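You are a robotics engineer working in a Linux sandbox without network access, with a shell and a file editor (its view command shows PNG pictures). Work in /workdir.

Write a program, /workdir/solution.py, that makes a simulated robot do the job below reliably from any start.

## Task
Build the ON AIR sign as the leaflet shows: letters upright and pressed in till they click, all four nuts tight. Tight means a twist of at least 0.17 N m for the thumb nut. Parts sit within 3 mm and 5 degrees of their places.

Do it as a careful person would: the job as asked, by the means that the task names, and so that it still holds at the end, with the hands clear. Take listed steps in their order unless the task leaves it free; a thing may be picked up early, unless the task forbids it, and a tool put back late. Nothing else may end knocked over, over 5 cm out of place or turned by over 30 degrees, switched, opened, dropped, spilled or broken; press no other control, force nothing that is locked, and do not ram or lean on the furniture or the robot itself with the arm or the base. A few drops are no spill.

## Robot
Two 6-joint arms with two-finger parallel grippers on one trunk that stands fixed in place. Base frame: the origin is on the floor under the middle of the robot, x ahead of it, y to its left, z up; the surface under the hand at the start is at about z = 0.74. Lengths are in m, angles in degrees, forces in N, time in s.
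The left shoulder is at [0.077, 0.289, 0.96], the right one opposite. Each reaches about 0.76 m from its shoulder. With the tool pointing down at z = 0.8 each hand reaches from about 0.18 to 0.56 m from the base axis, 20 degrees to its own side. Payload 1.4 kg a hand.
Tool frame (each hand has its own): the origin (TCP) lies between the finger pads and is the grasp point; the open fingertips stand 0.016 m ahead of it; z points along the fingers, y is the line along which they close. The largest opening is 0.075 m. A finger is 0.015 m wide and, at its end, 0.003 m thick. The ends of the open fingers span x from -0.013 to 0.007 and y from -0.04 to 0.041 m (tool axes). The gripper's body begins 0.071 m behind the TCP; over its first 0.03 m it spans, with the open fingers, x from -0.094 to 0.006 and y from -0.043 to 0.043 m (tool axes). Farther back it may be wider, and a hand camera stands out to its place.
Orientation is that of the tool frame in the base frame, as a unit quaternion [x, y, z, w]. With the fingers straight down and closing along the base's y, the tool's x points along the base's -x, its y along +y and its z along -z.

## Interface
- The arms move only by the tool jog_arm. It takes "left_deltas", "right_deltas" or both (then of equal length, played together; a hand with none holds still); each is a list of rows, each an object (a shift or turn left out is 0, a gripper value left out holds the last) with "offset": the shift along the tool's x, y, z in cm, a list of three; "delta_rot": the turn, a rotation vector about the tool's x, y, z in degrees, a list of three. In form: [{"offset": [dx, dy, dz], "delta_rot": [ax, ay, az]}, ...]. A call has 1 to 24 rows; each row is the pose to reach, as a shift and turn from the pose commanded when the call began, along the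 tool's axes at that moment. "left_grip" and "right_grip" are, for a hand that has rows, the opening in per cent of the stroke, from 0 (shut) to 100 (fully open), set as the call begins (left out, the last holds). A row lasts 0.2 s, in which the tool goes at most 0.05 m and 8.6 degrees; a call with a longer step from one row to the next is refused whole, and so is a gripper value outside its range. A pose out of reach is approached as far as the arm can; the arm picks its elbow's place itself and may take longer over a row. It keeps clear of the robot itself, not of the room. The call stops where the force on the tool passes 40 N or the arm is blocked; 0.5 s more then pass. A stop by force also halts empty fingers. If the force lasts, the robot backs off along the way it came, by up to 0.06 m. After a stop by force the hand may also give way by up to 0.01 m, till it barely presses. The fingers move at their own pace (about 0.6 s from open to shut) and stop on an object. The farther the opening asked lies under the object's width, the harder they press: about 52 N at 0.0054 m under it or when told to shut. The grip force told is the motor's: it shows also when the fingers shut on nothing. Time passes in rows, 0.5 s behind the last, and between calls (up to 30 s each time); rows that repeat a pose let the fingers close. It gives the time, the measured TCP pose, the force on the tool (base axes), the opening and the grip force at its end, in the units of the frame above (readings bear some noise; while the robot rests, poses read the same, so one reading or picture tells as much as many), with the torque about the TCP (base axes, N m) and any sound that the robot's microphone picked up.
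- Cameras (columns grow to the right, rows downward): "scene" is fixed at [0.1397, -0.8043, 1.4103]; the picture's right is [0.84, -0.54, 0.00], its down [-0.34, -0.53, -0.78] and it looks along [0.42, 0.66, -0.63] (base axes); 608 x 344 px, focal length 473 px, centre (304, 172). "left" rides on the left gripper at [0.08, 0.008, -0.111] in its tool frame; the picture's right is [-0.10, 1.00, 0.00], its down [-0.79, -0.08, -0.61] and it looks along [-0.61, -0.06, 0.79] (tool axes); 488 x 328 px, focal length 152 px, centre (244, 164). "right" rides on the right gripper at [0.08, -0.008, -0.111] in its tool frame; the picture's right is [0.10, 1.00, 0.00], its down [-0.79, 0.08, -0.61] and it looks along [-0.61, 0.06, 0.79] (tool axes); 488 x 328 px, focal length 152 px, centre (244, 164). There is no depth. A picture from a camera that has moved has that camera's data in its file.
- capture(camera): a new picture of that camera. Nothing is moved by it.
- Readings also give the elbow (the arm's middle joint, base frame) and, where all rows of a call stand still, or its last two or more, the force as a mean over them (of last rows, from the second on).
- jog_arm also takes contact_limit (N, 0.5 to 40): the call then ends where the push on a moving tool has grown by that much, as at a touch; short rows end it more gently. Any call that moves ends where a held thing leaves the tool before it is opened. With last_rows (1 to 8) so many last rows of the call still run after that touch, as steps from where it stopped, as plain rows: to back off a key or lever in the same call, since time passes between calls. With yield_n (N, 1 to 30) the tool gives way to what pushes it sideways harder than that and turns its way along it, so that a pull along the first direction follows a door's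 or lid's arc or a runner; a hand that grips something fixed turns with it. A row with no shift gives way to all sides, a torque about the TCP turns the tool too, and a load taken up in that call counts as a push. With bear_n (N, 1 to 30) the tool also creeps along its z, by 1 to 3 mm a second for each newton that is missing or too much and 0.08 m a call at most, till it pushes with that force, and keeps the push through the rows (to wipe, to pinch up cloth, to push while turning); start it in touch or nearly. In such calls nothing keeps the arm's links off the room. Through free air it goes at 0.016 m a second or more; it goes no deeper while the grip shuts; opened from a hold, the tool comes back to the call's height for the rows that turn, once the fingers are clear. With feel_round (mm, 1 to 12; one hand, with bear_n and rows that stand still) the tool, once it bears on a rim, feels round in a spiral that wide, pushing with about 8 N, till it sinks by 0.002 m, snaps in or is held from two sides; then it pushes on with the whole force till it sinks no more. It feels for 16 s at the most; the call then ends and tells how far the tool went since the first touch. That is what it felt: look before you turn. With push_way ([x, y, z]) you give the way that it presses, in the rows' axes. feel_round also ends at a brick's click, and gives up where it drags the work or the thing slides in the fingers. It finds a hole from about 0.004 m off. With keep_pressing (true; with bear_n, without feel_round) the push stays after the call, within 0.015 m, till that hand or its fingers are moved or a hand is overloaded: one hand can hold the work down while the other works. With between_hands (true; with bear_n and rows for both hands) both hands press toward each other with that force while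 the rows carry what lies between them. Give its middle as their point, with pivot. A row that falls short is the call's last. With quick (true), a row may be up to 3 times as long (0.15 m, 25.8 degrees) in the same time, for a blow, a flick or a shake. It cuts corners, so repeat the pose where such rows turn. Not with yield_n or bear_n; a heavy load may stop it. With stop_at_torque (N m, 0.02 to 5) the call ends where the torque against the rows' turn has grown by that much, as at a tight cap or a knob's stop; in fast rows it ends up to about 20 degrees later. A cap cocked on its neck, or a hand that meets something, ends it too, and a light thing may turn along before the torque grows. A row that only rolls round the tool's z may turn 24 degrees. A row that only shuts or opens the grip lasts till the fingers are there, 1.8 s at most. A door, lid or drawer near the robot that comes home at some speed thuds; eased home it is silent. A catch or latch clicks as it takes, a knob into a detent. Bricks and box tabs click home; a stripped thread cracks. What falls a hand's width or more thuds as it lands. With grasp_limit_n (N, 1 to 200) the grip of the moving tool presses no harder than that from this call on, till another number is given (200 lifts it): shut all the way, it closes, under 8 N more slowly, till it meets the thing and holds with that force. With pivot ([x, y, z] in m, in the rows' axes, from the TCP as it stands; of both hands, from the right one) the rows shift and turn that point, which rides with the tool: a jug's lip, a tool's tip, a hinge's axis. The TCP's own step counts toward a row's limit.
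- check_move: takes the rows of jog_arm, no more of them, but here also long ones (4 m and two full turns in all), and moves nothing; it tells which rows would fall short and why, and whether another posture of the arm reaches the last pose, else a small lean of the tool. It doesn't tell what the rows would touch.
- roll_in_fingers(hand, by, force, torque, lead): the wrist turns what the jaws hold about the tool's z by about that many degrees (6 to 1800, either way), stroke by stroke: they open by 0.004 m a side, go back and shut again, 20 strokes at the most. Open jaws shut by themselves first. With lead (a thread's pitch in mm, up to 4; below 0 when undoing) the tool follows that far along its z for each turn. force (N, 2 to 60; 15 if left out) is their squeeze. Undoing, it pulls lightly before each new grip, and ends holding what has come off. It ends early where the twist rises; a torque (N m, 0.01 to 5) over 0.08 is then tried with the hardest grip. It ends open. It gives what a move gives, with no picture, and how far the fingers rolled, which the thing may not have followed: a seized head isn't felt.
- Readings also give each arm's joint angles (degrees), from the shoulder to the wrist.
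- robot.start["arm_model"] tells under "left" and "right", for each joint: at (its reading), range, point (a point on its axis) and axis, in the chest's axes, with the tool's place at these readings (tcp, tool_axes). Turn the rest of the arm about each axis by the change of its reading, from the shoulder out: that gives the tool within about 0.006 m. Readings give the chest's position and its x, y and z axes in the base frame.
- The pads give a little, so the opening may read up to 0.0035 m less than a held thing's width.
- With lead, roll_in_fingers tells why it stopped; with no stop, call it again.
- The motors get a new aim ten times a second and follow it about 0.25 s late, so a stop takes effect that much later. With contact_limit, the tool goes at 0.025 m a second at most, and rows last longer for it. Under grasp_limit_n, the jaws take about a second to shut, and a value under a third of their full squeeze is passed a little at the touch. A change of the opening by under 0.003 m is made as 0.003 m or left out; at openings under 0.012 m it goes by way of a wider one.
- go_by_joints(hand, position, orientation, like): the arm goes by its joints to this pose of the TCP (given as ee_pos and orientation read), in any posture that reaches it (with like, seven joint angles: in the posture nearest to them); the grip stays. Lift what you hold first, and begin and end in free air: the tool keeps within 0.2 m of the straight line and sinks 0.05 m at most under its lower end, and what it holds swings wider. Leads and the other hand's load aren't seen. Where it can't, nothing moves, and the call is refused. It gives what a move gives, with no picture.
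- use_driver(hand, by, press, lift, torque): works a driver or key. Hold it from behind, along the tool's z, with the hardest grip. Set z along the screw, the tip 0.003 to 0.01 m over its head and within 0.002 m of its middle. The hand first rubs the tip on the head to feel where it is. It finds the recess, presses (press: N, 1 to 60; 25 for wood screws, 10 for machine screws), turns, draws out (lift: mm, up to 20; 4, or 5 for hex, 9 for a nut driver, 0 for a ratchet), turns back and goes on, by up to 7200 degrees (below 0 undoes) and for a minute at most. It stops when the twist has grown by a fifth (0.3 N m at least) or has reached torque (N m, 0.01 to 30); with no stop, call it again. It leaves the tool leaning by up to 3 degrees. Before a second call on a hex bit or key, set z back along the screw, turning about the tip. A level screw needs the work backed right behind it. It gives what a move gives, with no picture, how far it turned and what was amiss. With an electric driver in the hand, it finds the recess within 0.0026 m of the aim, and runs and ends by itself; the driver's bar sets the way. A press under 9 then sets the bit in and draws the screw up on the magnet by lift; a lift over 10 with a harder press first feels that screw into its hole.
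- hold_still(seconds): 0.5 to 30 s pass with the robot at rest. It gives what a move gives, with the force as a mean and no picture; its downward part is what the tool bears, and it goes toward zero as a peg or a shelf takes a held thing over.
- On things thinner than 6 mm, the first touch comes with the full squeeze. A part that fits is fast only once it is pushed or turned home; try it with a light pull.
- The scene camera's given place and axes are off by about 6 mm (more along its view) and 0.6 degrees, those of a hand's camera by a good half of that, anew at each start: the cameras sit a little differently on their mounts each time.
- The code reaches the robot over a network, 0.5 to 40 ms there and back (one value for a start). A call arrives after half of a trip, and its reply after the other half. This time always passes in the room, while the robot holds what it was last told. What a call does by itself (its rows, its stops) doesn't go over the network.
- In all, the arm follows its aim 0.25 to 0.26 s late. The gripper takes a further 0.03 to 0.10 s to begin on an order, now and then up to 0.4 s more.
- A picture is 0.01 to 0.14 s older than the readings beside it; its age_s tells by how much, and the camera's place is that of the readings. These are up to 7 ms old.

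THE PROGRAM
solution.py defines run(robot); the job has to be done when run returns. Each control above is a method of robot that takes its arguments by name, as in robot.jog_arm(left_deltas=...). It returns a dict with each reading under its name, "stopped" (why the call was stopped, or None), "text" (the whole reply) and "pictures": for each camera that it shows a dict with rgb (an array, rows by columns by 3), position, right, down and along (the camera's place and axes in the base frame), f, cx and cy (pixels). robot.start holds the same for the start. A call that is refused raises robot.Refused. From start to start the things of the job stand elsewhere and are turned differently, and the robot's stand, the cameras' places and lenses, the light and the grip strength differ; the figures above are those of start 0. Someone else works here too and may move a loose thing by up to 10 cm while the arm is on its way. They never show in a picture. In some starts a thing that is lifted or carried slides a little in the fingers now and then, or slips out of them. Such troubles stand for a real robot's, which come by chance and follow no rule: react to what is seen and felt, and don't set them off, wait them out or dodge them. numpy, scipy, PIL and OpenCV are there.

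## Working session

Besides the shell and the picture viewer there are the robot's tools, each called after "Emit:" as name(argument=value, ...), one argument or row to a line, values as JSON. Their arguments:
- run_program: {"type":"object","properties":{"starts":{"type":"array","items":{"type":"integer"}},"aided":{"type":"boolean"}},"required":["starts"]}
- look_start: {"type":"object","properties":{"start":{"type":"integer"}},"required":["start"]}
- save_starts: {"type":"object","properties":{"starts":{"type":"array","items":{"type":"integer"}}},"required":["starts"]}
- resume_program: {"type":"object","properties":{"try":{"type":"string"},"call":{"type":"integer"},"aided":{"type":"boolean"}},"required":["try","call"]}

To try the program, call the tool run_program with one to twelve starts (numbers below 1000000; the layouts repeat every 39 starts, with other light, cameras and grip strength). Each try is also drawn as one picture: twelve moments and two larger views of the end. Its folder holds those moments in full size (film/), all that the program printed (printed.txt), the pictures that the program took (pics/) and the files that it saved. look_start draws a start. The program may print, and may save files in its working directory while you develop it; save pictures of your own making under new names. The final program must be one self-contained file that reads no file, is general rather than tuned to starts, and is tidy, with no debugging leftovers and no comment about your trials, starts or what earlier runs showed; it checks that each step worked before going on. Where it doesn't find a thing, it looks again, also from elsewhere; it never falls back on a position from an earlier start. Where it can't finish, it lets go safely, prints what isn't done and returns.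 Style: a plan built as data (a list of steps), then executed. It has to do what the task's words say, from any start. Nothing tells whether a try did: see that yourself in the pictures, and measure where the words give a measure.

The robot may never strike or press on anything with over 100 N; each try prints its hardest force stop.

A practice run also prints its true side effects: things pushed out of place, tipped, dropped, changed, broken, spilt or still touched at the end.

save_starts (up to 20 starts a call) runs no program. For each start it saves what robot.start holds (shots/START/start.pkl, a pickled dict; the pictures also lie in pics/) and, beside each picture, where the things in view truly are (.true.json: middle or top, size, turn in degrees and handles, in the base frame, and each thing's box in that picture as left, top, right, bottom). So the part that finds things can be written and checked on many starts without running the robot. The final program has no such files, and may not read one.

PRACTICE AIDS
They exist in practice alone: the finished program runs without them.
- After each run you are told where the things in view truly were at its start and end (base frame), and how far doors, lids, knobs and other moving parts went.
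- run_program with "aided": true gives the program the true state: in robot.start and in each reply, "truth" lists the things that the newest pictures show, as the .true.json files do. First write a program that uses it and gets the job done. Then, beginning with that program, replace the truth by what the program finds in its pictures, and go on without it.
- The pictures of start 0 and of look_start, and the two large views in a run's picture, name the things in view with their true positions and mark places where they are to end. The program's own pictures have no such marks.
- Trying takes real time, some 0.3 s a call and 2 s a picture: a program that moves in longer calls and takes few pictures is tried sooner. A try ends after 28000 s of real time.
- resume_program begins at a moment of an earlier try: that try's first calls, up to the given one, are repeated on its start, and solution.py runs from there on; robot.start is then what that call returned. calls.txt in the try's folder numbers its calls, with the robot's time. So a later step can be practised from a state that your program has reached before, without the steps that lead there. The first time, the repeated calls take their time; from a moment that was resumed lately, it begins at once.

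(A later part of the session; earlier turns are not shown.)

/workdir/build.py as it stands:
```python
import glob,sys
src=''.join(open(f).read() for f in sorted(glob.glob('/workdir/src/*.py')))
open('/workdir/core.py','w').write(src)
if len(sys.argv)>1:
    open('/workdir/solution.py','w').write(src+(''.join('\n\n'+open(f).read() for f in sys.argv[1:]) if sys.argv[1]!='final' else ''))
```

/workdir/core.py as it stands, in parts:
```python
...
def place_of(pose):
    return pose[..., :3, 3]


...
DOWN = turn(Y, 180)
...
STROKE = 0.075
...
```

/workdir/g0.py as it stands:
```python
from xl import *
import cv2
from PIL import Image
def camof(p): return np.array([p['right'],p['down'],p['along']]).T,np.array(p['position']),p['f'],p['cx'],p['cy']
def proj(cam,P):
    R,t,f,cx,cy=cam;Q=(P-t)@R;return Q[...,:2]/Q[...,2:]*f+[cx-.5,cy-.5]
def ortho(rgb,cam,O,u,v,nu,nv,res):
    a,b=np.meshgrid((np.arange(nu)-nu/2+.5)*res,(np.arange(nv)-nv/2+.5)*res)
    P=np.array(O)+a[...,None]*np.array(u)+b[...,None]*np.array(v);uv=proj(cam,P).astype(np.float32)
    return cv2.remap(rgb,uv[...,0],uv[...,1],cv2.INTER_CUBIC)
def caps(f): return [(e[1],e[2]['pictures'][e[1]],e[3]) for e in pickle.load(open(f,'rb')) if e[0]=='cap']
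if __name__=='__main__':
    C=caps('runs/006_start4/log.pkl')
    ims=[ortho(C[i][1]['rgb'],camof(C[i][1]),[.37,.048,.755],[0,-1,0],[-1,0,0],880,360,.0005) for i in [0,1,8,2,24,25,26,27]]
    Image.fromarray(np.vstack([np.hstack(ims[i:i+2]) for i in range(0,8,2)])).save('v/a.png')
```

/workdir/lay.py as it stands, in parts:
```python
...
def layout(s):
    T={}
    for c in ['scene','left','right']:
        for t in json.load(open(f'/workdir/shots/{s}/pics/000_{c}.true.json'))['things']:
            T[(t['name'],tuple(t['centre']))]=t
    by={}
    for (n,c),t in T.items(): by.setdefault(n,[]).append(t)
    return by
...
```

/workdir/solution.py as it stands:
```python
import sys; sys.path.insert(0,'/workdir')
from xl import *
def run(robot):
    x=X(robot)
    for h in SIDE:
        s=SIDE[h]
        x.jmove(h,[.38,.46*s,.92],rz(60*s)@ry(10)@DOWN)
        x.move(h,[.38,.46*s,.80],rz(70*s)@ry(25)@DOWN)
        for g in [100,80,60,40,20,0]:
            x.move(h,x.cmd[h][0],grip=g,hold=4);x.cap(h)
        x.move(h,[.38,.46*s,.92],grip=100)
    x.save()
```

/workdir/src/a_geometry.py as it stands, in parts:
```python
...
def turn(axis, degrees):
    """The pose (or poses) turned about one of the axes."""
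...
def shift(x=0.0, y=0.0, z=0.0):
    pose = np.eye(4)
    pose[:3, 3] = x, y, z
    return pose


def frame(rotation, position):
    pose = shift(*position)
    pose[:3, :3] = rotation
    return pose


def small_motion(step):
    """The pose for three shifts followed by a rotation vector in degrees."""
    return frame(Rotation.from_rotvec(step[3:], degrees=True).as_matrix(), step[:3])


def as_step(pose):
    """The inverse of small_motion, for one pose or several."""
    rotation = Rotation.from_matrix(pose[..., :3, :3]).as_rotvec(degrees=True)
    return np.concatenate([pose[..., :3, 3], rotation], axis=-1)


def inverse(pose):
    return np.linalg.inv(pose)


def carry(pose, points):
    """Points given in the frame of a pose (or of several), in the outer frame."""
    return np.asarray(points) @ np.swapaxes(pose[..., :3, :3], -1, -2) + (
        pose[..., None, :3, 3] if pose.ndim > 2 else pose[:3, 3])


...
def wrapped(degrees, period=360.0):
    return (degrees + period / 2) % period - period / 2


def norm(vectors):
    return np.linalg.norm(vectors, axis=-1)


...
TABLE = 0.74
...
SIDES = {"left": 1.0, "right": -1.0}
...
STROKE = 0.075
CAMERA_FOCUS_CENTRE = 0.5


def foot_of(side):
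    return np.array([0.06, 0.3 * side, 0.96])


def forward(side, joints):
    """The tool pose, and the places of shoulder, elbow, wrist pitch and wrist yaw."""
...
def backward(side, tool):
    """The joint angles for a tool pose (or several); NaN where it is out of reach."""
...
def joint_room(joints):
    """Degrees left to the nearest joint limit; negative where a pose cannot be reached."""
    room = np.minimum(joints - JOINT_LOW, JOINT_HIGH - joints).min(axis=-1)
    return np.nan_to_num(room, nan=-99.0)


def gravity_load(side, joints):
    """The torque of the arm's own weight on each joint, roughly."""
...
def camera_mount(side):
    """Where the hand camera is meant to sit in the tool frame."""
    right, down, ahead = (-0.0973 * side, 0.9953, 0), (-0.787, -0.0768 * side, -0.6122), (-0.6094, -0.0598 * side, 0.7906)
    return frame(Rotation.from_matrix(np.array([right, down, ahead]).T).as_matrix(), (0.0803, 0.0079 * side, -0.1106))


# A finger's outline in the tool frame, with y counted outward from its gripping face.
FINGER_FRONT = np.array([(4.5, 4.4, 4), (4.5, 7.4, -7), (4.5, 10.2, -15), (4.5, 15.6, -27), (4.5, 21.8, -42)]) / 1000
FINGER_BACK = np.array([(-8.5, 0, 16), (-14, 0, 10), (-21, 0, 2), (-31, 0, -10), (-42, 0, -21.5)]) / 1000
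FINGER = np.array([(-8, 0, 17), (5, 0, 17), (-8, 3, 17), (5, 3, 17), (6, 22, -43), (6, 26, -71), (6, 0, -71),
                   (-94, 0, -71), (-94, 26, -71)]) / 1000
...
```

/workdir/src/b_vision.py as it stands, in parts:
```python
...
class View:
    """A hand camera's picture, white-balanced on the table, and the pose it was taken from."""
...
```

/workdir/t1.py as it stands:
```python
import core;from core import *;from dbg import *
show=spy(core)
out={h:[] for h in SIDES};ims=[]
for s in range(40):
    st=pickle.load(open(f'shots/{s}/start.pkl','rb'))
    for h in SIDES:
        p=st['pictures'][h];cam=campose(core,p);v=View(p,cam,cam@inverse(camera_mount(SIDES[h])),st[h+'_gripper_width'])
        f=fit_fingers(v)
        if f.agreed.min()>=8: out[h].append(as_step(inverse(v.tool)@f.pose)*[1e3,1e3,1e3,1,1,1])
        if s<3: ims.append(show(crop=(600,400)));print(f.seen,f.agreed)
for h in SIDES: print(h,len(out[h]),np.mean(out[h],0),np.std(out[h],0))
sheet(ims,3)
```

View /workdir/v/a.png

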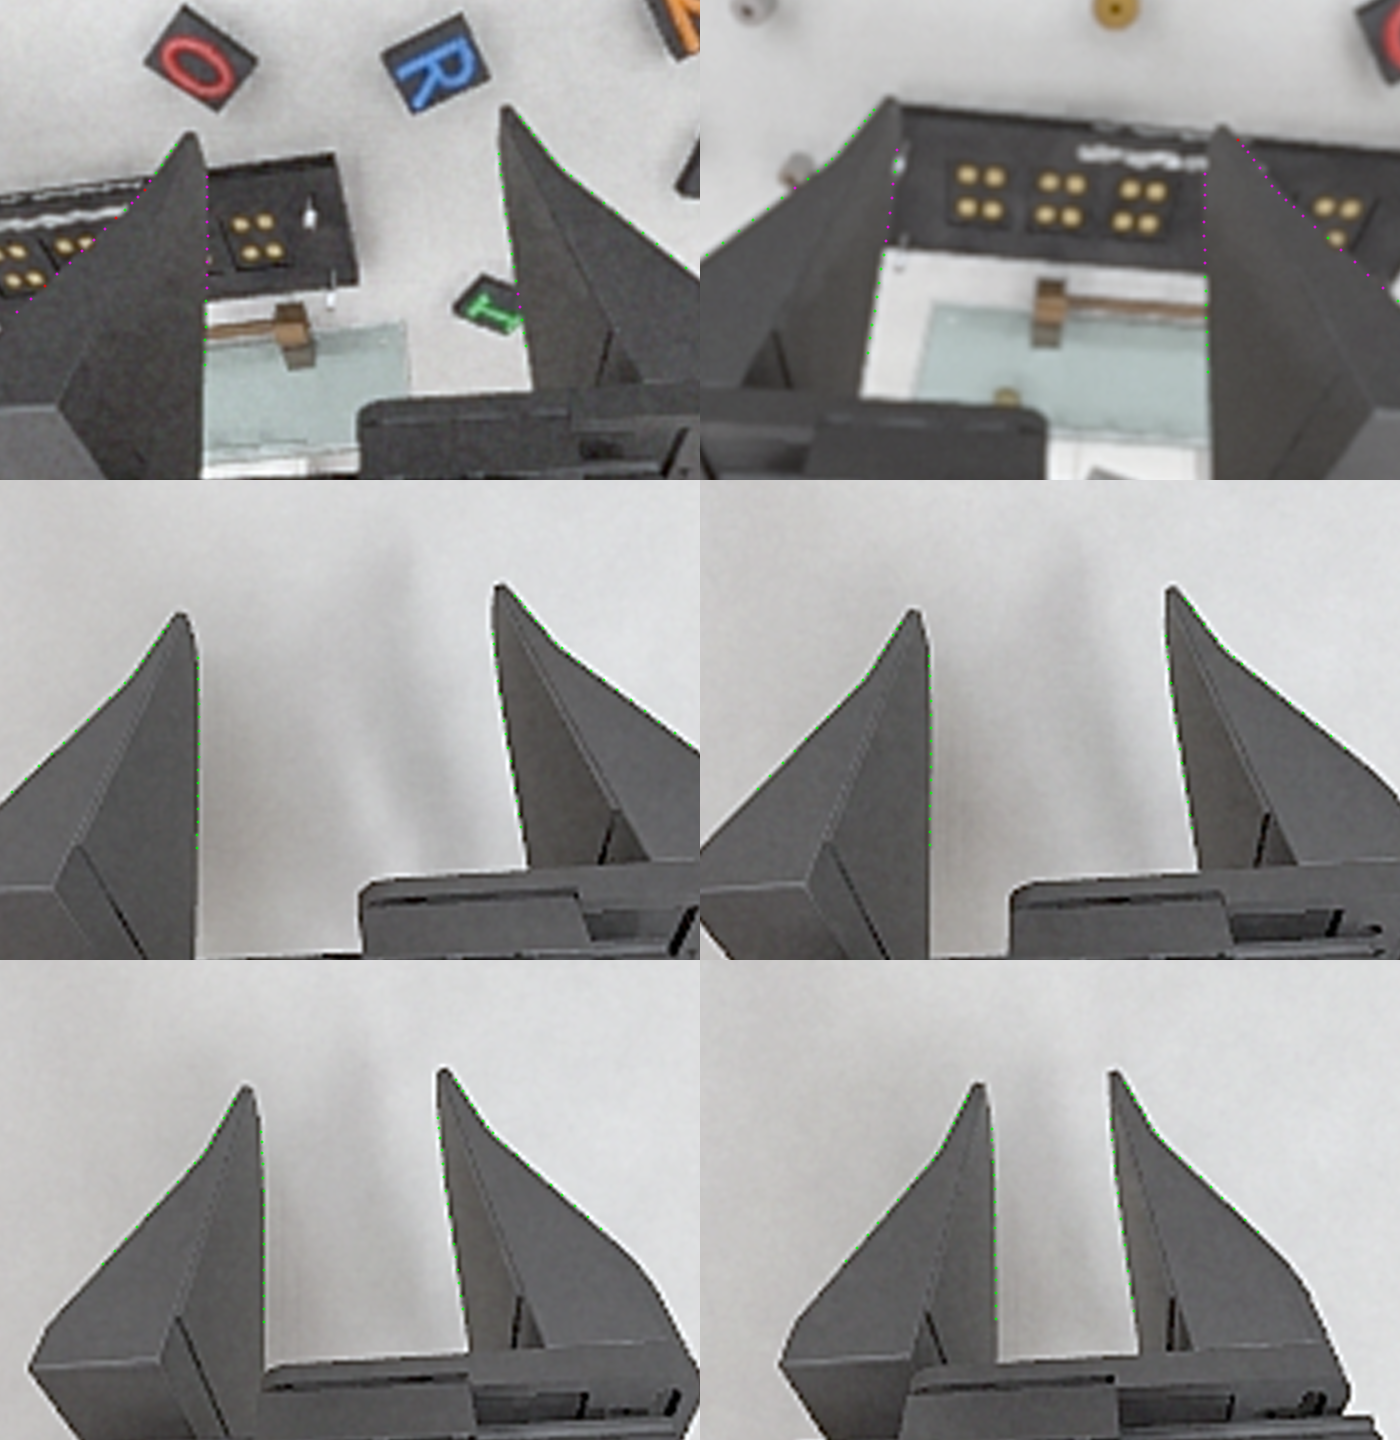

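```bash
cd /workdir && python3 - <<'E'
s=open('src/a_geometry.py').read()
a=s.index('FINGER_FRONT =');b=s.index('FINGER = np')
s=s[:a]+'''FINGER_FRONT = np.array([(5.9, 3.5, 10), (6.2, 4.7, 2), (5.2, 7.4, -9), (6.5, 8.9, -17), (6.0, 14.5, -29),
                         (6.0, 20.8, -44)]) / 1000
FINGER_BACK = np.array([(-6.3, 0.2, 14), (-11.7, 0.2, 8), (-18.4, 0.2, 0), (-29.4, 1.0, -12),
                        (-39.8, 1.7, -23.5)]) / 1000
'''+s[b:]
s=s.replace('CAMERA_FOCUS_CENTRE = 0.5\n','')
open('src/a_geometry.py','w').write(s)
E
python3 build.py && python3 t1.py | tail -2
cat > c0.py <<'E'
from core import *;import lay,kin
np.set_printoptions(precision=2,suppress=True,linewidth=200)
q=np.array([20,30,90,70,70,40.])
for h,s in SIDES.items():
    T,_=forward(s,q);p,R=kin.fk(h,q);print(abs(T-frame(R,p)).max(),abs(backward(s,T)-q).max())
for s in range(39):
    by=lay.layout(s);c=by['sign case'][0];v=by['clear cover'][0]
    C=shift(*c['centre'][:2],TABLE)@turn(Z,wrapped(c['yaw']+90,180)-90);V=shift(*v['centre'][:2],.802)@turn(Z,v['yaw'])@turn(X,90)
    out=[]
    for h,sd in SIDES.items():
        best=None
        for off in np.arange(-.12,.121,.02):
          for al in np.arange(-35,36,5):
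            for fl in (0,180):
              G=shift(off,.049)@turn(Z,al)@turn(X,90)@turn(Z,fl)   # z into the plate (-y), y normal
              for be in [0,3,6,9,12,15,20]:
                P=V@shift(0,.049)@turn(X,be)@shift(0,-.049)@G
                if joint_room(backward(sd,P))>2 and backward(sd,P)[2]>24 and joint_room(backward(sd,shift(-.01,0,.03)@P))>2: break
              else: continue
              for up in (0,180):
                Q=C@shift(0,0,.05)@turn(Z,180)@turn(Y,up)@G
                qq=backward(sd,Q)
                if joint_room(qq)<2: continue
                T,L=forward(sd,qq);pts=np.vstack([L[2:],carry(T,[(-.044,0,-.12),(.08,0,-.111),(-.08,0,-.08)])])
                gap=(pts[:,0]-.165-.04)[(abs(pts[:,1])<.49)&(pts[:,2]<.9)].min() if ((abs(pts[:,1])<.49)&(pts[:,2]<.9)).any() else 1
                cost=be+abs(off)*50+abs(al)*.05+max(0,-gap)*1000
                if best is None or cost<best[0]: best=(cost,off,al,fl,up,be,gap)
        out.append('%s cost %.0f off %.2f al %d fl %d up %d be %d gap %.3f'%(h[0],*best) if best else h[0]+' none')
    print(s,'case %.2f %.2f %.0f cover %.2f %.2f %.0f'%(*c['centre'][:2],c['yaw'],*v['centre'][:2],v['yaw']),' | '.join(out))
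E
time python3 c0.py
```

```text
left 30 [ 0.11  0.02  0.29 -0.02 -0.   -0.  ] [3.42 1.91 3.01 0.15 0.13 0.08]
right 30 [-0.29 -0.18 -0.53  0.01 -0.03  0.  ] [2.44 1.81 3.39 0.16 0.13 0.09]
1.1102230246251565e-16 1.4210854715202004e-14
1.1102230246251565e-16 1.4210854715202004e-14
0 case 0.51 -0.10 -88 cover 0.62 -0.07 -88 l none | r cost 16 off 0.04 al -35 fl 180 up 0 be 12 gap 0.095
1 case 0.38 0.08 91 cover 0.49 0.13 -86 l cost 42 off 0.08 al 35 fl 180 up 0 be 0 gap -0.036 | r cost 79 off 0.12 al -5 fl 0 up 0 be 12 gap -0.061
2 case 0.36 -0.10 -91 cover 0.46 -0.10 -88 l cost 86 off -0.12 al -5 fl 180 up 0 be 6 gap -0.073 | r cost 62 off -0.04 al -35 fl 0 up 0 be 0 gap -0.058
3 case 0.42 -0.03 -91 cover 0.53 0.00 -90 l cost 10 off -0.02 al 15 fl 0 up 0 be 0 gap -0.008 | r cost 8 off 0.08 al -15 fl 180 up 0 be 0 gap -0.003
4 case 0.37 0.05 -90 cover 0.48 0.02 -88 l cost 52 off 0.10 al 35 fl 180 up 0 be 0 gap -0.045 | r cost 64 off 0.06 al -5 fl 180 up 0 be 0 gap -0.061
5 case 0.35 -0.09 -87 cover 0.47 -0.08 -89 l cost 83 off -0.12 al -10 fl 180 up 0 be 9 gap -0.067 | r cost 65 off -0.08 al -35 fl 0 up 0 be 0 gap -0.059
6 case 0.45 -0.07 90 cover 0.65 0.05 -87 l cost 23 off -0.04 al 15 fl 0 up 0 be 20 gap 0.023 | r none
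7 case 0.44 0.04 -90 cover 0.57 0.01 -86 l cost 3 off -0.04 al 20 fl 0 up 0 be 0 gap 0.013 | r cost 10 off 0.06 al -15 fl 180 up 0 be 6 gap 0.011
8 case 0.40 -0.08 -90 cover 0.51 0.01 -86 l cost 32 off -0.06 al 10 fl 0 up 0 be 0 gap -0.028 | r cost 33 off 0.10 al -15 fl 180 up 0 be 0 gap -0.027
9 case 0.43 -0.12 -90 cover 0.58 -0.17 -91 l none | r none
10 case 0.46 0.00 -90 cover 0.56 0.01 -87 l cost 2 off -0.02 al 20 fl 0 up 0 be 0 gap 0.032 | r cost 6 off 0.04 al -20 fl 180 up 0 be 3 gap 0.034
11 case 0.36 -0.10 -107 cover 0.52 -0.05 -94 l cost 79 off -0.02 al 20 fl 0 up 0 be 0 gap -0.077 | r cost 41 off 0.12 al 5 fl 180 up 0 be 0 gap -0.035
12 case 0.37 -0.07 88 cover 0.52 -0.10 -97 l cost 70 off -0.04 al 10 fl 0 up 0 be 9 gap -0.059 | r cost 51 off -0.08 al -35 fl 0 up 0 be 0 gap -0.045
13 case 0.52 -0.10 -90 cover 0.63 -0.11 -91 l none | r cost 16 off 0.00 al -30 fl 180 up 0 be 15 gap 0.095
14 case 0.47 -0.10 -91 cover 0.60 -0.03 -80 l cost 19 off -0.12 al 15 fl 180 up 0 be 12 gap 0.021 | r cost 24 off 0.06 al -25 fl 180 up 0 be 20 gap 0.052
15 case 0.42 -0.05 -92 cover 0.55 0.01 -102 l cost 15 off 0.04 al 20 fl 0 up 0 be 6 gap -0.006 | r none
16 case 0.42 0.02 -89 cover 0.55 -0.01 -77 l none | r cost 21 off 0.00 al -15 fl 180 up 0 be 6 gap -0.015
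17 case 0.49 0.09 -90 cover 0.60 0.10 -87 l cost 5 off 0.00 al 35 fl 0 up 0 be 3 gap 0.083 | r none
18 case 0.40 -0.05 -85 cover 0.55 -0.09 -86 l cost 54 off -0.12 al 5 fl 180 up 0 be 15 gap -0.033 | r cost 43 off 0.10 al -15 fl 180 up 0 be 0 gap -0.037
19 case 0.46 0.06 -92 cover 0.59 0.00 -97 l cost 15 off -0.04 al 25 fl 0 up 0 be 12 gap 0.034 | r cost 8 off 0.08 al -15 fl 180 up 0 be 3 gap 0.037
20 case 0.50 -0.07 -83 cover 0.66 -0.04 -94 l none | r cost 22 off 0.10 al -30 fl 180 up 0 be 15 gap 0.059
21 case 0.53 0.05 -90 cover 0.65 0.05 -75 l cost 7 off -0.12 al 25 fl 0 up 0 be 0 gap 0.101 | r none
22 case 0.40 0.04 -86 cover 0.52 -0.01 -90 l cost 30 off -0.08 al 10 fl 0 up 0 be 0 gap -0.025 | r cost 35 off 0.00 al -15 fl 180 up 0 be 0 gap -0.035
23 case 0.44 -0.05 89 cover 0.60 -0.04 -85 l cost 12 off -0.10 al 15 fl 0 up 0 be 6 gap 0.013 | r cost 15 off 0.04 al -15 fl 180 up 0 be 12 gap 0.010
24 case 0.32 0.07 73 cover 0.48 0.01 -90 l cost 103 off 0.02 al 35 fl 180 up 0 be 0 gap -0.100 | r cost 81 off 0.12 al 15 fl 180 up 0 be 0 gap -0.074
25 case 0.46 -0.11 92 cover 0.60 -0.07 -88 l none | r cost 14 off 0.08 al -25 fl 180 up 0 be 9 gap 0.028
26 case 0.51 -0.10 -90 cover 0.64 -0.07 -71 l none | r none
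27 case 0.37 -0.07 -90 cover 0.50 -0.01 -88 l cost 67 off -0.08 al 5 fl 0 up 0 be 0 gap -0.063 | r cost 54 off -0.08 al -35 fl 0 up 0 be 0 gap -0.048
28 case 0.40 -0.15 -94 cover 0.53 -0.04 -89 l cost 41 off -0.06 al 10 fl 0 up 0 be 0 gap -0.038 | r cost 20 off -0.04 al -35 fl 0 up 0 be 0 gap -0.017
29 case 0.41 0.00 -90 cover 0.54 0.08 -91 l cost 25 off -0.04 al 15 fl 0 up 0 be 0 gap -0.022 | r cost 32 off 0.10 al -10 fl 180 up 0 be 0 gap -0.026
30 case 0.47 0.02 -87 cover 0.57 0.01 -90 l cost 6 off -0.04 al 20 fl 0 up 0 be 3 gap 0.046 | r cost 5 off 0.02 al -25 fl 180 up 0 be 3 gap 0.042
31 case 0.35 -0.06 -87 cover 0.50 -0.04 -107 l cost 82 off -0.12 al 0 fl 0 up 0 be 3 gap -0.073 | r cost 70 off -0.12 al -35 fl 0 up 0 be 0 gap -0.062
32 case 0.35 -0.12 -93 cover 0.49 -0.20 -89 l none | r cost 55 off 0.12 al 35 fl 0 up 180 be 0 gap -0.047
33 case 0.48 0.01 -98 cover 0.63 0.04 -88 l cost 15 off -0.04 al 25 fl 0 up 0 be 12 gap 0.042 | r cost 26 off 0.10 al -10 fl 180 up 0 be 20 gap 0.067
34 case 0.38 0.08 81 cover 0.52 0.04 -88 l none | r cost 33 off 0.10 al 0 fl 180 up 0 be 0 gap -0.028
35 case 0.35 -0.08 -91 cover 0.64 -0.10 -101 l none | r none
36 case 0.35 -0.20 -98 cover 0.50 -0.11 -94 l cost 74 off 0.00 al 35 fl 180 up 180 be 6 gap -0.067 | r cost 47 off -0.06 al -35 fl 180 up 0 be 0 gap -0.043
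37 case 0.47 -0.07 -88 cover 0.60 -0.13 -89 l none | r cost 8 off 0.02 al -30 fl 180 up 0 be 6 gap 0.049
38 case 0.46 -0.10 -90 cover 0.61 -0.10 -97 l none | r cost 4 off 0.06 al -25 fl 180 up 0 be 0 gap 0.032
real	0m16.853s
user	0m16.978s
sys	0m0.044s
```

```bash
cd /workdir
cat > s0.py <<'E'
from core import *;import pickle
np.set_printoptions(precision=3,suppress=True,linewidth=200)
def jac(sd,q):
    T=forward(sd,q)[0];Ts=forward(sd,q+np.eye(6)*1e-3)[0]
    return np.c_[(place_of(Ts)-place_of(T)),Rotation.from_matrix(Ts[:,:3,:3]@T[:3,:3].T).as_rotvec()].T/np.radians(1e-3)
for f in ['004_start0','006_start4','006_start29','007_start4']:
  L=pickle.load(open(f'runs/{f}/log.pkl','rb'))
  for hh in SIDES:
    G=[];Tq=[]
    for e in L:
        if e[0]=='move' and e[1]==hh:
            h=e[1];sd=SIDES[h];o=e[-1];qc=backward(sd,frame(e[2][1],e[2][0]));q=backward(sd,frame(Rotation.from_quat(o[h+'_orientation']).as_matrix(),o[h+'_ee_pos']))
            G.append(qc-q);Tq.append(jac(sd,q).T@np.r_[o.get(h+'_mean force',o[h+'_wrist_force']),o[h+'_ft_torque']])
    if len(G)<5: continue
    G=np.array(G);Tq=np.array(Tq)
    print(f,hh,len(G),'K Nm/rad',np.array([np.polyfit(np.radians(G[:,j]),Tq[:,j],1)[0] for j in range(6)]).round(1),'corr',np.array([np.corrcoef(G[:,j],Tq[:,j])[0,1] for j in range(6)]).round(2),'gap hi',np.percentile(G,85,axis=0).round(2),'lo',np.percentile(G,15,axis=0).round(2))
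print(o['text']);print(o.keys());p=[e for e in L if e[0]=='cap'][0][2];print(p['text']);print({k:v for k,v in list(p['pictures'].values())[0].items() if k!='rgb'})
print(np.c_[G,Tq][:14])
E
python3 s0.py
```

```text
Traceback (most recent call last):
  File "/workdir/s0.py", line 12, in <module>
    h=e[1];sd=SIDES[h];o=e[-1];qc=backward(sd,frame(e[2][1],e[2][0]));q=backward(sd,frame(Rotation.from_quat(o[h+'_orientation']).as_matrix(),o[h+'_ee_pos']))
                                              ~~~~~^^^^^^^^^^^^^^^^^
  File "/workdir/core.py", line 40, in frame
    pose = shift(*position)
TypeError: core.shift() argument after * must be an iterable, not float
```

```bash
cd /workdir && sed -i "s/for f in \['004_start0',/for f in [/" s0.py && python3 s0.py
```

```text
006_start4 left 27 K Nm/rad [-10.5  16.7 -67.5  34.9  -2.3  -2.8] corr [-0.25  0.72 -0.73  0.3  -0.24 -0.26] gap hi [0.23 0.63 0.35 0.11 0.4  0.35] lo [-0.14 -0.72 -0.46 -0.3  -0.19 -0.34]
006_start4 right 25 K Nm/rad [-10.1  19.2 -53.3  31.4  -5.1  -2.4] corr [-0.27  0.88 -0.8   0.47 -0.55 -0.23] gap hi [0.23 0.77 0.31 0.41 0.35 0.47] lo [-0.16 -0.63 -0.83 -0.38 -0.38 -0.39]
006_start29 left 29 K Nm/rad [ -1.   11.9 -40.2  37.5  -2.5   0.5] corr [-0.04  0.69 -0.71  0.66 -0.19  0.07] gap hi [0.31 0.66 0.53 0.45 0.29 0.49] lo [-0.21 -0.79 -0.52 -0.52 -0.25 -0.39]
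006_start29 right 26 K Nm/rad [-16.2   7.1 -13.6   9.4  -3.7  -1.7] corr [-0.37  0.48 -0.42  0.21 -0.26 -0.14] gap hi [0.2  0.93 0.4  0.46 0.2  0.26] lo [-0.22 -0.64 -1.   -0.33 -0.32 -0.39]
007_start4 left 14 K Nm/rad [  0.9 -10.3 -23.6  -0.1   0.1  -2. ] corr [ 0.01 -0.39 -0.53 -0.    0.   -0.25] gap hi [0.07 0.79 0.47 0.18 0.09 0.24] lo [-0.12 -0.53 -0.62 -0.71 -0.16 -0.22]
007_start4 right 26 K Nm/rad [  0.8  -6.5 -52.5  29.5  -1.4  -2.7] corr [ 0.01 -0.19 -0.8   0.61 -0.13 -0.24] gap hi [0.24 0.77 0.42 0.51 0.54 0.33] lo [-0.07 -0.54 -0.7  -0.39 -0.31 -0.02]
time_s: 36.0
left_ee_pos: [0.3001, 0.401, 0.9531]
left_orientation: [-0.002, 1.0, 0.003, 0.003]
left_wrist_force: [-0.6, -0.5, 1.1]
left_mean force: [0.15, -0.12, 0.01]
left_ft_torque: [0.03, 0.02, 0.0]
left_gripper_width: 0.075
left_grip_force: 0.0
left_joint angles: [-19.5, 6.3, 0.0, 104.0, 69.2, 90.2, -19.3]
left_elbow: [0.1062, 0.316, 1.2223]
right_ee_pos: [0.3021, -0.4015, 0.9487]
right_orientation: [0.001, 1.0, -0.003, -0.002]
right_wrist_force: [1.3, 0.2, 0.4]
right_mean force: [1.0, -0.12, -0.04]
right_ft_torque: [-0.01, 0.03, -0.03]
right_gripper_width: 0.075
right_grip_force: 0.0
right_joint angles: [-19.3, 7.4, 0.0, 103.9, 68.8, 90.3, -19.3]
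right_elbow: [0.111, -0.318, 1.222]
right joints allow a turn about the tool's z of: [140.0, -100.0]
chest position: [0.0, 0.0001, 0.96]
chest axes: [[1.0, 0.0, 0.0], [0.0, 1.0, 0.0], [0.0, 0.0, 1.0]]
dict_keys(['stopped', 'text', 'time_s', 'left_ee_pos', 'left_orientation', 'left_wrist_force', 'left_mean force', 'left_ft_torque', 'left_gripper_width', 'left_grip_force', 'left_joint angles', 'left_elbow', 'right_ee_pos', 'right_orientation', 'right_wrist_force', 'right_mean force', 'right_ft_torque', 'right_gripper_width', 'right_grip_force', 'right_joint angles', 'right_elbow', "right joints allow a turn about the tool's z of", 'chest position', 'chest axes', 'truth', 'pictures'])
taken
{'position': array([ 0.437, -0.338,  0.809]), 'right': array([ 0.015,  0.997, -0.072]), 'down': array([0.114, 0.07 , 0.991]), 'along': array([ 0.993, -0.023, -0.113]), 'f': 152.3, 'cx': 244.0, 'cy': 164.0, 'age_s': 0.044}
[[-0.08   0.063  0.431 -0.343 -0.433 -0.194  0.029 -0.157 -0.261 -0.053 -0.014  0.019]
 [ 0.088  0.837 -0.485 -0.119  0.03   0.356  0.259  0.084 -0.014  0.009 -0.089 -0.021]
 [ 0.043  0.634  0.302 -0.092  0.121  0.265  0.138 -0.353 -0.318 -0.142 -0.026 -0.019]
 [ 0.146 -0.317 -0.972  0.898  0.115  0.264  0.169  0.349  0.773  0.445 -0.077  0.036]
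 [ 0.121 -0.734  0.223 -0.174  0.187  0.255 -0.277 -0.382 -0.787 -0.396  0.111 -0.102]
 [ 0.132  0.754 -0.136 -0.021  0.279  0.323 -0.087 -0.369 -0.281 -0.129  0.047 -0.006]
 [ 0.105 -0.246 -0.613  0.529  0.339  0.285 -0.197  0.322  0.393  0.165  0.079 -0.06 ]
 [-0.047  1.1   -1.135  0.683 -0.115  0.198 -0.372  0.548  1.274  1.122  0.118 -0.063]
 [ 0.007  0.902  0.094 -0.124 -0.087  0.248  0.027 -0.241 -0.13  -0.001  0.003 -0.002]
 [-0.065 -0.655 -0.914  0.823 -0.171  0.196 -0.238  0.597  0.547  0.273  0.047 -0.021]
 [ 0.23  -0.53   0.855 -1.026  0.532  0.27  -0.192 -0.244 -1.042 -0.576  0.024 -0.042]
 [ 0.202  1.09   0.13  -0.505  0.448  0.185  0.055 -0.123 -0.047 -0.002 -0.024 -0.004]
 [ 0.3   -0.368 -0.276  0.088  0.503  0.238  0.271  0.643  0.603  0.23  -0.164 -0.02 ]
 [ 0.352 -0.381  0.503 -0.62   0.659  0.201  0.296 -0.509 -0.955 -0.445 -0.122  0.028]]
```

```bash
cd /workdir && cat g6.py | head -70; cat runs/008_start29/pics/005_left.json; cat solution.py | head -40
```

```text
import g3
from g3 import *
from lay import layout
ALL=g3.D;rows=[]
def view(run,Ow,u,v,nu,nv,res,top=4,sel=None):
    g3.D=[d for d in ALL if d['run']==run];C=g3.D[0]['C']
    return grid(avg(Rc.T@(np.array(Ow)-C),Rc.T@u,Rc.T@v,nu,nv,res,top=top,sel=sel),res)
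for run,s,dz in [('006_start4',4,-.0015),('006_start29',29,-.0015)]:
    by=layout(s);r=[]
    for c in ['red','orange','yellow','green','blue']:
        t=by[c+' letter tile'][0];R=rz(t['yaw'])
        r.append(view(run,[*t['centre'][:2],.7565+dz],R[:,0],-R[:,1],350,350,.0002))
    rows.append(np.hstack(r))
t=layout(4)['clear cover'][0];R=rz(t['yaw'])
rows.append(view('006_start4',np.array(t['centre'])-[0,0,.0035],R[:,0],np.array([0,0,-1.]),1750,600,.00025,top=10,sel=lambda d:d[1]<-.05))
rows.append(view('006_start4',[*t['centre'][:2],.764-.0015],R[:,0],-R[:,1],1750,350,.00025,top=6))
Image.fromarray(np.vstack(rows)).save('v/a.png')
{"position": [0.363, 0.436, 0.9348], "right": [-0.9004, 0.4333, -0.0378], "down": [0.4149, 0.8816, 0.2248], "along": [0.1308, 0.1867, -0.9737], "f": 152.3, "cx": 244.0, "cy": 164.0, "age_s": 0.028}import sys; sys.path.insert(0,'/workdir')
from xl import *
def run(robot):
    x=X(robot)
    for h in SIDE:
        s=SIDE[h]
        x.jmove(h,[.38,.46*s,.92],rz(60*s)@ry(10)@DOWN)
        x.move(h,[.38,.46*s,.80],rz(70*s)@ry(25)@DOWN)
        for g in [100,80,60,40,20,0]:
            x.move(h,x.cmd[h][0],grip=g,hold=4);x.cap(h)
        x.move(h,[.38,.46*s,.92],grip=100)
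    x.save()
```

```bash
cd /workdir && cat > src/c_arm.py <<'E'


# ---------------------------------------------------------------------------------------------
# An arm: its true pose, and moves that allow for the friction in its joints
# ---------------------------------------------------------------------------------------------

# How an arm differs from its readings: the joints' offsets, their give per N m of the arm's own weight,
# the slack in the base joint, and the misplacement of the arm's foot and of the tool.
OFFSET, GIVE, SLACK, FOOT, TOOL = slice(0, 6), slice(6, 12), 12, slice(13, 19), slice(19, 25)
FAULT_MEAN = np.r_[np.zeros(6), 0, 0.08, 0.05, 0.8, 0.8, 0, 0.1, 0.01, 0, -0.004, 0, -1.0, 0, np.zeros(6)]
FAULT_SIGMA = np.r_[1, 1, 1, 2.5, 1.5, 2.5, 1e-3, 0.06, 0.06, 0.6, 0.8, 1e-3, 0.06,
                    0.008, 0.008, 0.008, 0.7, 1.0, 0.1, 4e-4, 4e-4, 4e-4, 0.2, 0.2, 0.2]
LAG = np.array([0.11, 0.7, 0.45, 0.38, 0.18, 0.22])
STIFFNESS = np.radians([80.0, 80, 80, 10, 10, 10])
ROW_SHIFT, ROW_TURN, ROWS = 0.044, 7.5, 24


class Arm:
    def __init__(self, robot, name):
        self.robot, self.name, self.side = robot, name, SIDES[name]
        self.fault = FAULT_MEAN.copy()
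        self.mount = camera_mount(self.side)
        self.lead = np.zeros(6)
        self.lag = LAG.copy()
        self.slack = 0.0
        self.note(robot.start)

    def note(self, reply):
        """Takes in the readings of a reply."""
        reading = frame(Rotation.from_quat(reply[self.name + "_orientation"]).as_matrix(), reply[self.name + "_ee_pos"])
        self.joints = backward(self.side, reading)
        self.opening = reply[self.name + "_gripper_width"]
        self.force = np.array(reply.get(self.name + "_mean force", reply[self.name + "_wrist_force"]))
        self.reply = reply
        return reply

    def true_pose(self, joints, fault=None, slack=None):
        """Where the tool is when the joints read so."""
        fault = self.fault if fault is None else fault
        bent = joints + fault[OFFSET] + fault[GIVE] * gravity_load(self.side, joints)
        bent[..., 0] -= fault[SLACK] * (self.slack if slack is None else slack)
        foot = shift(*foot_of(self.side))
        return foot @ small_motion(fault[FOOT]) @ inverse(foot) @ forward(self.side, bent)[0] @ small_motion(fault[TOOL])

    @property
    def tool(self):
        return self.true_pose(self.joints)

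    def joints_for(self, tool, slack=0.0):
        """The readings at which the tool truly has a pose (or each of several)."""
        foot = shift(*foot_of(self.side))
        ideal = foot @ inverse(foot @ small_motion(self.fault[FOOT])) @ tool @ inverse(small_motion(self.fault[TOOL]))
        bent = backward(self.side, ideal)
        joints = bent - self.fault[OFFSET]
        for _ in range(2):
            joints = bent - self.fault[OFFSET] - self.fault[GIVE] * gravity_load(self.side, joints)
        joints[..., 0] += self.fault[SLACK] * slack
        return joints

    def jacobian(self):
        """The tool's shift and turn (base axes, radians) per radian of each joint."""
        poses = forward(self.side, self.joints + np.vstack([np.zeros(6), 0.01 * np.eye(6)]))[0]
        turns = Rotation.from_matrix(poses[1:, :3, :3] @ poses[0, :3, :3].T).as_rotvec()
        return np.c_[place_of(poses[1:]) - place_of(poses[0]), turns].T / np.radians(0.01)

    def send(self, aims, opening=None, pace=1.0, rest=1, **options):
        """Moves the joints' aims through these values; tells whether they were all reached."""
        aim, rows = self.joints + self.lead, []
        for target in aims:
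            start = rows[-1] if rows else aim
            probe = forward(self.side, np.linspace(start, target, 9))[0]
            steps = as_step(inverse(probe[:-1]) @ probe[1:])
            count = 8 * max(norm(steps[:, :3]).max() / ROW_SHIFT, norm(steps[:, 3:]).max() / ROW_TURN) / pace
            rows += list(np.linspace(start, target, int(count) + 2)[1:])
        rows += [rows[-1]] * rest
        if opening is not None:
            options[self.name + "_grip"] = float(np.clip(100 * opening / STROKE, 0, 100))
        for first in range(0, len(rows), ROWS):
            batch = np.array(rows[first:first + ROWS])
            steps = as_step(inverse(forward(self.side, aim)[0]) @ forward(self.side, batch)[0])
            options[self.name + "_deltas"] = [{"offset": list(100 * s[:3]), "delta_rot": list(s[3:])} for s in steps]
            reply = self.note(self.robot.jog_arm(**options))
            if reply["stopped"] or "out of reach" in reply["text"]:
                self.lead = np.zeros(6)
                return False
            aim = batch[-1]
        self.lead = aim - self.joints
        return True

    def follow(self, path, **options):
        """Moves the joints through these readings, each aim leading by what its joint will lag."""
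        start, last, lead, aims = self.joints, self.joints, self.lead, []
        for joints in path:
            moves = np.abs(joints - last) > 0.012
            lead = np.where(moves, np.sign(joints - last) * self.lag, lead)
            self.slack = np.clip(self.slack + (joints[0] - last[0]) / 0.1, -1, 1) if moves[0] else self.slack
            aims += [last + lead] * (not aims and moves.any()) + [np.where(moves, joints, last) + lead]
            last = np.where(moves, joints, last)
        before = self.lead
        done = self.send(aims, **options)
        if hasattr(self, "trace"): self.trace.append((start, last, before, lead, self.joints, self.lead))
        return done

    def look(self):
        picture = self.robot.capture(camera=self.name)["pictures"][self.name]
        read = frame(np.array([picture["right"], picture["down"], picture["along"]]).T, picture["position"])
        self.picture = picture
        return View(picture, self.tool @ self.mount, self.tool, self.opening)
E
cat > e1.py <<'E'
import pickle
np.set_printoptions(precision=2,suppress=True,linewidth=200)
def run(robot):
    log=[]
    for name in SIDES:
        a=Arm(robot,name);a.trace=[];s=a.side
        rng=np.random.default_rng(1)
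        for P in [shift(.33,.42*s,.86)@DOWN, shift(.52,.36*s,.86)@turn(Z,70*s)@DOWN]:
            q=backward(s,P);a.follow([q]);
            for k in range(10):
                a.follow([a.joints+rng.normal(0,1,6)*[.3,1,3][k%3]])
        log.append(a.trace)
        # press on table
        for P in [shift(.30,.50*s,.80)@DOWN, shift(.45,.48*s,.80)@turn(Z,70*s)@DOWN][:1+(s>0)]:
            a.follow([backward(s,shift(0,0,.08)@P),backward(s,P)],opening=0)
            q0=a.joints.copy();cmd=forward(s,a.joints+a.lead)[0]
            for k in range(9):
                aim=backward(s,shift(0,0,-.012*(k+1))@cmd)
                ok=a.send([aim],rest=3);J=a.jacobian()
                tq=J.T@np.r_[a.force,a.reply[name+'_ft_torque']]
                print(name,ok,place_of(forward(s,a.joints)[0])*1000,'F',a.force,'gap',a.lead,'tq',tq)
                if not ok or norm(a.force)>28: print(a.reply['text'][-300:]);break
            a.send([backward(s,shift(0,0,.08)@P)])
        a.follow([backward(s,shift(.3,.4*s,.95)@DOWN)])
    pickle.dump(log,open('log.pkl','wb'))
E
python3 build.py e1.py; python3 - <<'E'
import lay
for s in [12,16,27,31,32,9,28]:
    print(s,sorted([tuple(t['centre'][:2]) for v in lay.layout(s).values() for t in v if abs(t['centre'][1])>.33]))
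E
```

```text
12 [(0.299, -0.412), (0.357, -0.462), (0.438, -0.402)]
16 [(0.269, 0.454), (0.429, 0.357)]
27 [(0.268, -0.34), (0.345, -0.369), (0.378, 0.413), (0.4, -0.428), (0.4, -0.348), (0.504, -0.486)]
31 [(0.185, -0.387), (0.301, -0.36), (0.317, 0.339), (0.319, -0.458), (0.469, 0.387), (0.611, -0.423)]
32 [(0.194, -0.376), (0.308, -0.389), (0.358, -0.412), (0.396, -0.37)]
9 [(0.294, -0.404), (0.325, -0.355), (0.371, -0.477), (0.44, -0.391), (0.461, -0.586), (0.497, -0.473), (0.637, -0.362)]
28 [(0.241, -0.395), (0.303, -0.396), (0.454, -0.402), (0.569, -0.521)]
```

Emit:
run_program(
  starts=[12],
)

```text
start 12: the program crashed; ended at 0 s after 0 calls; force stops 0; side effects: none; picture: runs/009_start12/film.png
truly, at the start (base frame, m): sign case middle [0.371, -0.068, 0.768], turned 88.0 degrees; spacer sleeve middle [0.463, -0.325, 0.75], turned -172.0 degrees; spacer sleeve middle [0.307, -0.3, 0.75], turned -87.0 degrees; spacer sleeve middle [0.239, -0.229, 0.75], turned -99.0 degrees; spacer sleeve middle [0.438, -0.402, 0.75], turned 150.0 degrees; clear cover middle [0.515, -0.098, 0.802], turned -97.0 degrees; red letter tile middle [0.354, 0.322, 0.749], turned -82.0 degrees; orange letter tile middle [0.49, 0.29, 0.749], turned -71.0 degrees; yellow letter tile middle [0.577, 0.143, 0.749], turned -179.0 degrees; green letter tile middle [0.271, 0.185, 0.749], turned -136.0 degrees; blue letter tile middle [0.398, 0.179, 0.749], turned -131.0 degrees; thumb nut middle [0.299, -0.412, 0.747], turned 66.0 degrees; thumb nut middle [0.227, -0.176, 0.747], turned 7.0 degrees; thumb nut middle [0.24, -0.276, 0.747], turned -127.0 degrees; thumb nut middle [0.357, -0.462, 0.747], turned -31.0 degrees; cover stand middle [0.515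, -0.098, 0.752], turned -97.0 degrees
truly, at the end (base frame, m): sign case middle [0.371, -0.068, 0.768], turned 88.0 degrees; spacer sleeve middle [0.463, -0.325, 0.75], turned -172.0 degrees; spacer sleeve middle [0.307, -0.3, 0.75], turned -87.0 degrees; spacer sleeve middle [0.239, -0.229, 0.75], turned -99.0 degrees; spacer sleeve middle [0.438, -0.402, 0.75], turned 150.0 degrees; clear cover middle [0.515, -0.098, 0.802], turned -97.0 degrees; red letter tile middle [0.354, 0.322, 0.749], turned -82.0 degrees; orange letter tile middle [0.49, 0.29, 0.749], turned -71.0 degrees; yellow letter tile middle [0.577, 0.143, 0.749], turned -179.0 degrees; green letter tile middle [0.271, 0.185, 0.749], turned -136.0 degrees; blue letter tile middle [0.398, 0.179, 0.749], turned -131.0 degrees; thumb nut middle [0.299, -0.412, 0.747], turned 66.0 degrees; thumb nut middle [0.227, -0.176, 0.747], turned 7.0 degrees; thumb nut middle [0.24, -0.276, 0.747], turned -127.0 degrees; thumb nut middle [0.357, -0.462, 0.747], turned -31.0 degrees; cover stand middle [0.515, -0.098, 0.752], turned -97.0 degrees
Traceback (most recent call last):
  File "solution.py", line 630, in run
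    q=backward(s,P);a.follow([q]);
                    ~~~~~~~~^^^^^
  File "solution.py", line 608, in follow
    aims += [last + lead] * (not aims and moves.any()) + [np.where(moves, joints, last) + lead]
            ~~~~~~~~~~~~~~^~~~~~~~~~~~~~~~~~~~~~~~~~~~
TypeError: can't multiply sequence by non-int of type 'numpy.bool'
```

```bash
cd /workdir && sed -i 's/(not aims and moves.any())/bool(not aims and moves.any())/' src/c_arm.py && python3 build.py e1.py
```

```text
(no output)
```

Emit:
run_program(
  starts=[12],
)

```text
start 12: the program ran to its end; ended at 107 s after 75 calls; force stops 0; side effects: none; picture: runs/010_start12/film.png
truly, at the start (base frame, m): sign case middle [0.371, -0.068, 0.768], turned 88.0 degrees; spacer sleeve middle [0.463, -0.325, 0.75], turned -172.0 degrees; spacer sleeve middle [0.307, -0.3, 0.75], turned -87.0 degrees; spacer sleeve middle [0.239, -0.229, 0.75], turned -99.0 degrees; spacer sleeve middle [0.438, -0.402, 0.75], turned 150.0 degrees; clear cover middle [0.515, -0.098, 0.802], turned -97.0 degrees; red letter tile middle [0.354, 0.322, 0.749], turned -82.0 degrees; orange letter tile middle [0.49, 0.29, 0.749], turned -71.0 degrees; yellow letter tile middle [0.577, 0.143, 0.749], turned -179.0 degrees; green letter tile middle [0.271, 0.185, 0.749], turned -136.0 degrees; blue letter tile middle [0.398, 0.179, 0.749], turned -131.0 degrees; thumb nut middle [0.299, -0.412, 0.747], turned 66.0 degrees; thumb nut middle [0.227, -0.176, 0.747], turned 7.0 degrees; thumb nut middle [0.24, -0.276, 0.747], turned -127.0 degrees; thumb nut middle [0.357, -0.462, 0.747], turned -31.0 degrees; cover stand middle [0.515, -0.098, 0.752], turned -97.0 degrees
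truly, at the end (base frame, m): sign case middle [0.371, -0.068, 0.768], turned 88.0 degrees; spacer sleeve middle [0.463, -0.325, 0.75], turned -172.0 degrees; spacer sleeve middle [0.307, -0.3, 0.75], turned -87.0 degrees; spacer sleeve middle [0.239, -0.229, 0.75], turned -99.0 degrees; spacer sleeve middle [0.438, -0.402, 0.75], turned 150.0 degrees; clear cover middle [0.515, -0.098, 0.802], turned -97.0 degrees; red letter tile middle [0.354, 0.322, 0.749], turned -82.0 degrees; orange letter tile middle [0.49, 0.29, 0.749], turned -71.0 degrees; yellow letter tile middle [0.577, 0.143, 0.749], turned -179.0 degrees; green letter tile middle [0.271, 0.185, 0.749], turned -136.0 degrees; blue letter tile middle [0.398, 0.179, 0.749], turned -131.0 degrees; thumb nut middle [0.299, -0.412, 0.747], turned 66.0 degrees; thumb nut middle [0.227, -0.176, 0.747], turned 7.0 degrees; thumb nut middle [0.24, -0.276, 0.747], turned -127.0 degrees; thumb nut middle [0.357, -0.462, 0.747], turned -31.0 degrees; cover stand middle [0.515, -0.098, 0.752], turned -97.0 degrees
0.0005, 1.0]]
left True [447.6 479.3 787.1] F [-0.4  -0.02  0.87] gap [ 0.23  1.01 -0.4  -0.06 -0.04  0.29] tq [-0.08 -0.27 -0.03  0.14  0.    0.  ]
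left True [448.7 479.7 775.4] F [0.01 0.31 0.52] gap [ 0.21  0.81  0.05 -0.31 -0.04  0.27] tq [-0.13 -0.22 -0.14 -0.    0.1   0.01]
left True [448.6 479.6 762.6] F [0.05 0.29 0.55] gap [ 0.2   0.79 -0.12 -0.12 -0.04  0.26] tq [-0.04 -0.25 -0.16 -0.01  0.02 -0.06]
left True [448.9 480.  755.2] F [-1.09  0.28  4.53] gap [ 0.23  1.25  0.16 -0.86 -0.04  0.29] tq [-0.29 -1.69 -0.59  0.34  0.04 -0.07]
left True [449.3 480.3 754.2] F [-2.69 -0.29  7.44] gap [ 0.24  2.47  0.56 -2.48 -0.04  0.3 ] tq [-0.36 -2.6  -0.61  0.78 -0.01 -0.12]
left True [449.5 480.2 753.2] F [-3.54 -0.64 11.88] gap [ 0.23  3.51  1.28 -4.58 -0.    0.29] tq [-0.38 -4.17 -1.07  1.21 -0.07 -0.15]
left True [449.4 480.4 752.2] F [-4.16 -0.45 16.2 ] gap [ 0.27  4.63  1.81 -6.58  0.03  0.33] tq [-0.56 -5.81 -1.68  1.52 -0.13 -0.19]
left True [449.4 481.1 750.9] F [-4.6   0.2  20.56] gap [ 0.52  5.61  2.49 -8.63  0.53  0.68] tq [-0.92 -7.6  -2.47  1.71 -0.15 -0.19]
left True [449.3 481.1 749.9] F [-5.11  0.58 25.06] gap [  0.54   7.12   2.27 -10.04   0.54   0.6 ] tq [-1.18 -9.37 -3.2   1.96 -0.18 -0.2 ]
right True [ 299.5 -501.5  787.6] F [0.04 0.07 0.38] gap [ 0.11  0.53  0.61 -0.46 -0.25 -0.  ] tq [ 0.04 -0.1  -0.04  0.03 -0.01 -0.02]
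right True [ 298.3 -500.6  775.3] F [-0.04  0.05  0.92] gap [ 0.11  0.65  0.3  -0.43 -0.22  0.  ] tq [ 0.01 -0.25 -0.11  0.05  0.05 -0.01]
right True [ 298.3 -500.8  763.7] F [ 0.13 -0.22  0.62] gap [ 0.17  0.8   0.19 -0.38 -0.15  0.06] tq [-0.02 -0.23 -0.19 -0.04  0.06 -0.02]
right True [ 298.6 -501.1  756.2] F [-0.07  0.38  6.93] gap [ 0.14  1.53  0.31 -1.16 -0.25  0.03] tq [ 0.06 -1.95 -0.85  0.33  0.14  0.04]
right True [ 298.7 -501.1  755.6] F [-1.3   1.74 13.41] gap [ 0.05  3.38  0.56 -3.29 -0.41 -0.06] tq [ 0.13 -3.4  -0.93  1.06  0.22  0.1 ]
right True [ 298.4 -501.5  755. ] F [-1.13  3.09 21.54] gap [-0.22  5.06  0.99 -5.7  -1.18 -0.45] tq [ 0.51 -5.67 -1.8   1.51  0.3   0.13]
right True [ 298.3 -501.8  754.2] F [-1.74  3.89 31.18] gap [-0.31  6.54  1.7  -8.52 -1.47 -0.55] tq [ 0.57 -8.38 -2.77  2.07  0.4   0.17]
_force: 41.3
right_joint angles: [-35.0, 36.0, 0.0, 113.5, 31.6, 91.3, -34.9]
right_elbow: [0.2039, -0.4002, 1.1739]
right joints allow a turn about the tool's z of: [160.0, -80.0]
chest position: [-0.0002, 0.0004, 0.9599]
chest axes: [[1.0, 0.0, 0.0003], [0.0, 1.0, -0.0006], [-0.0003, 0.0006, 1.0]]
```

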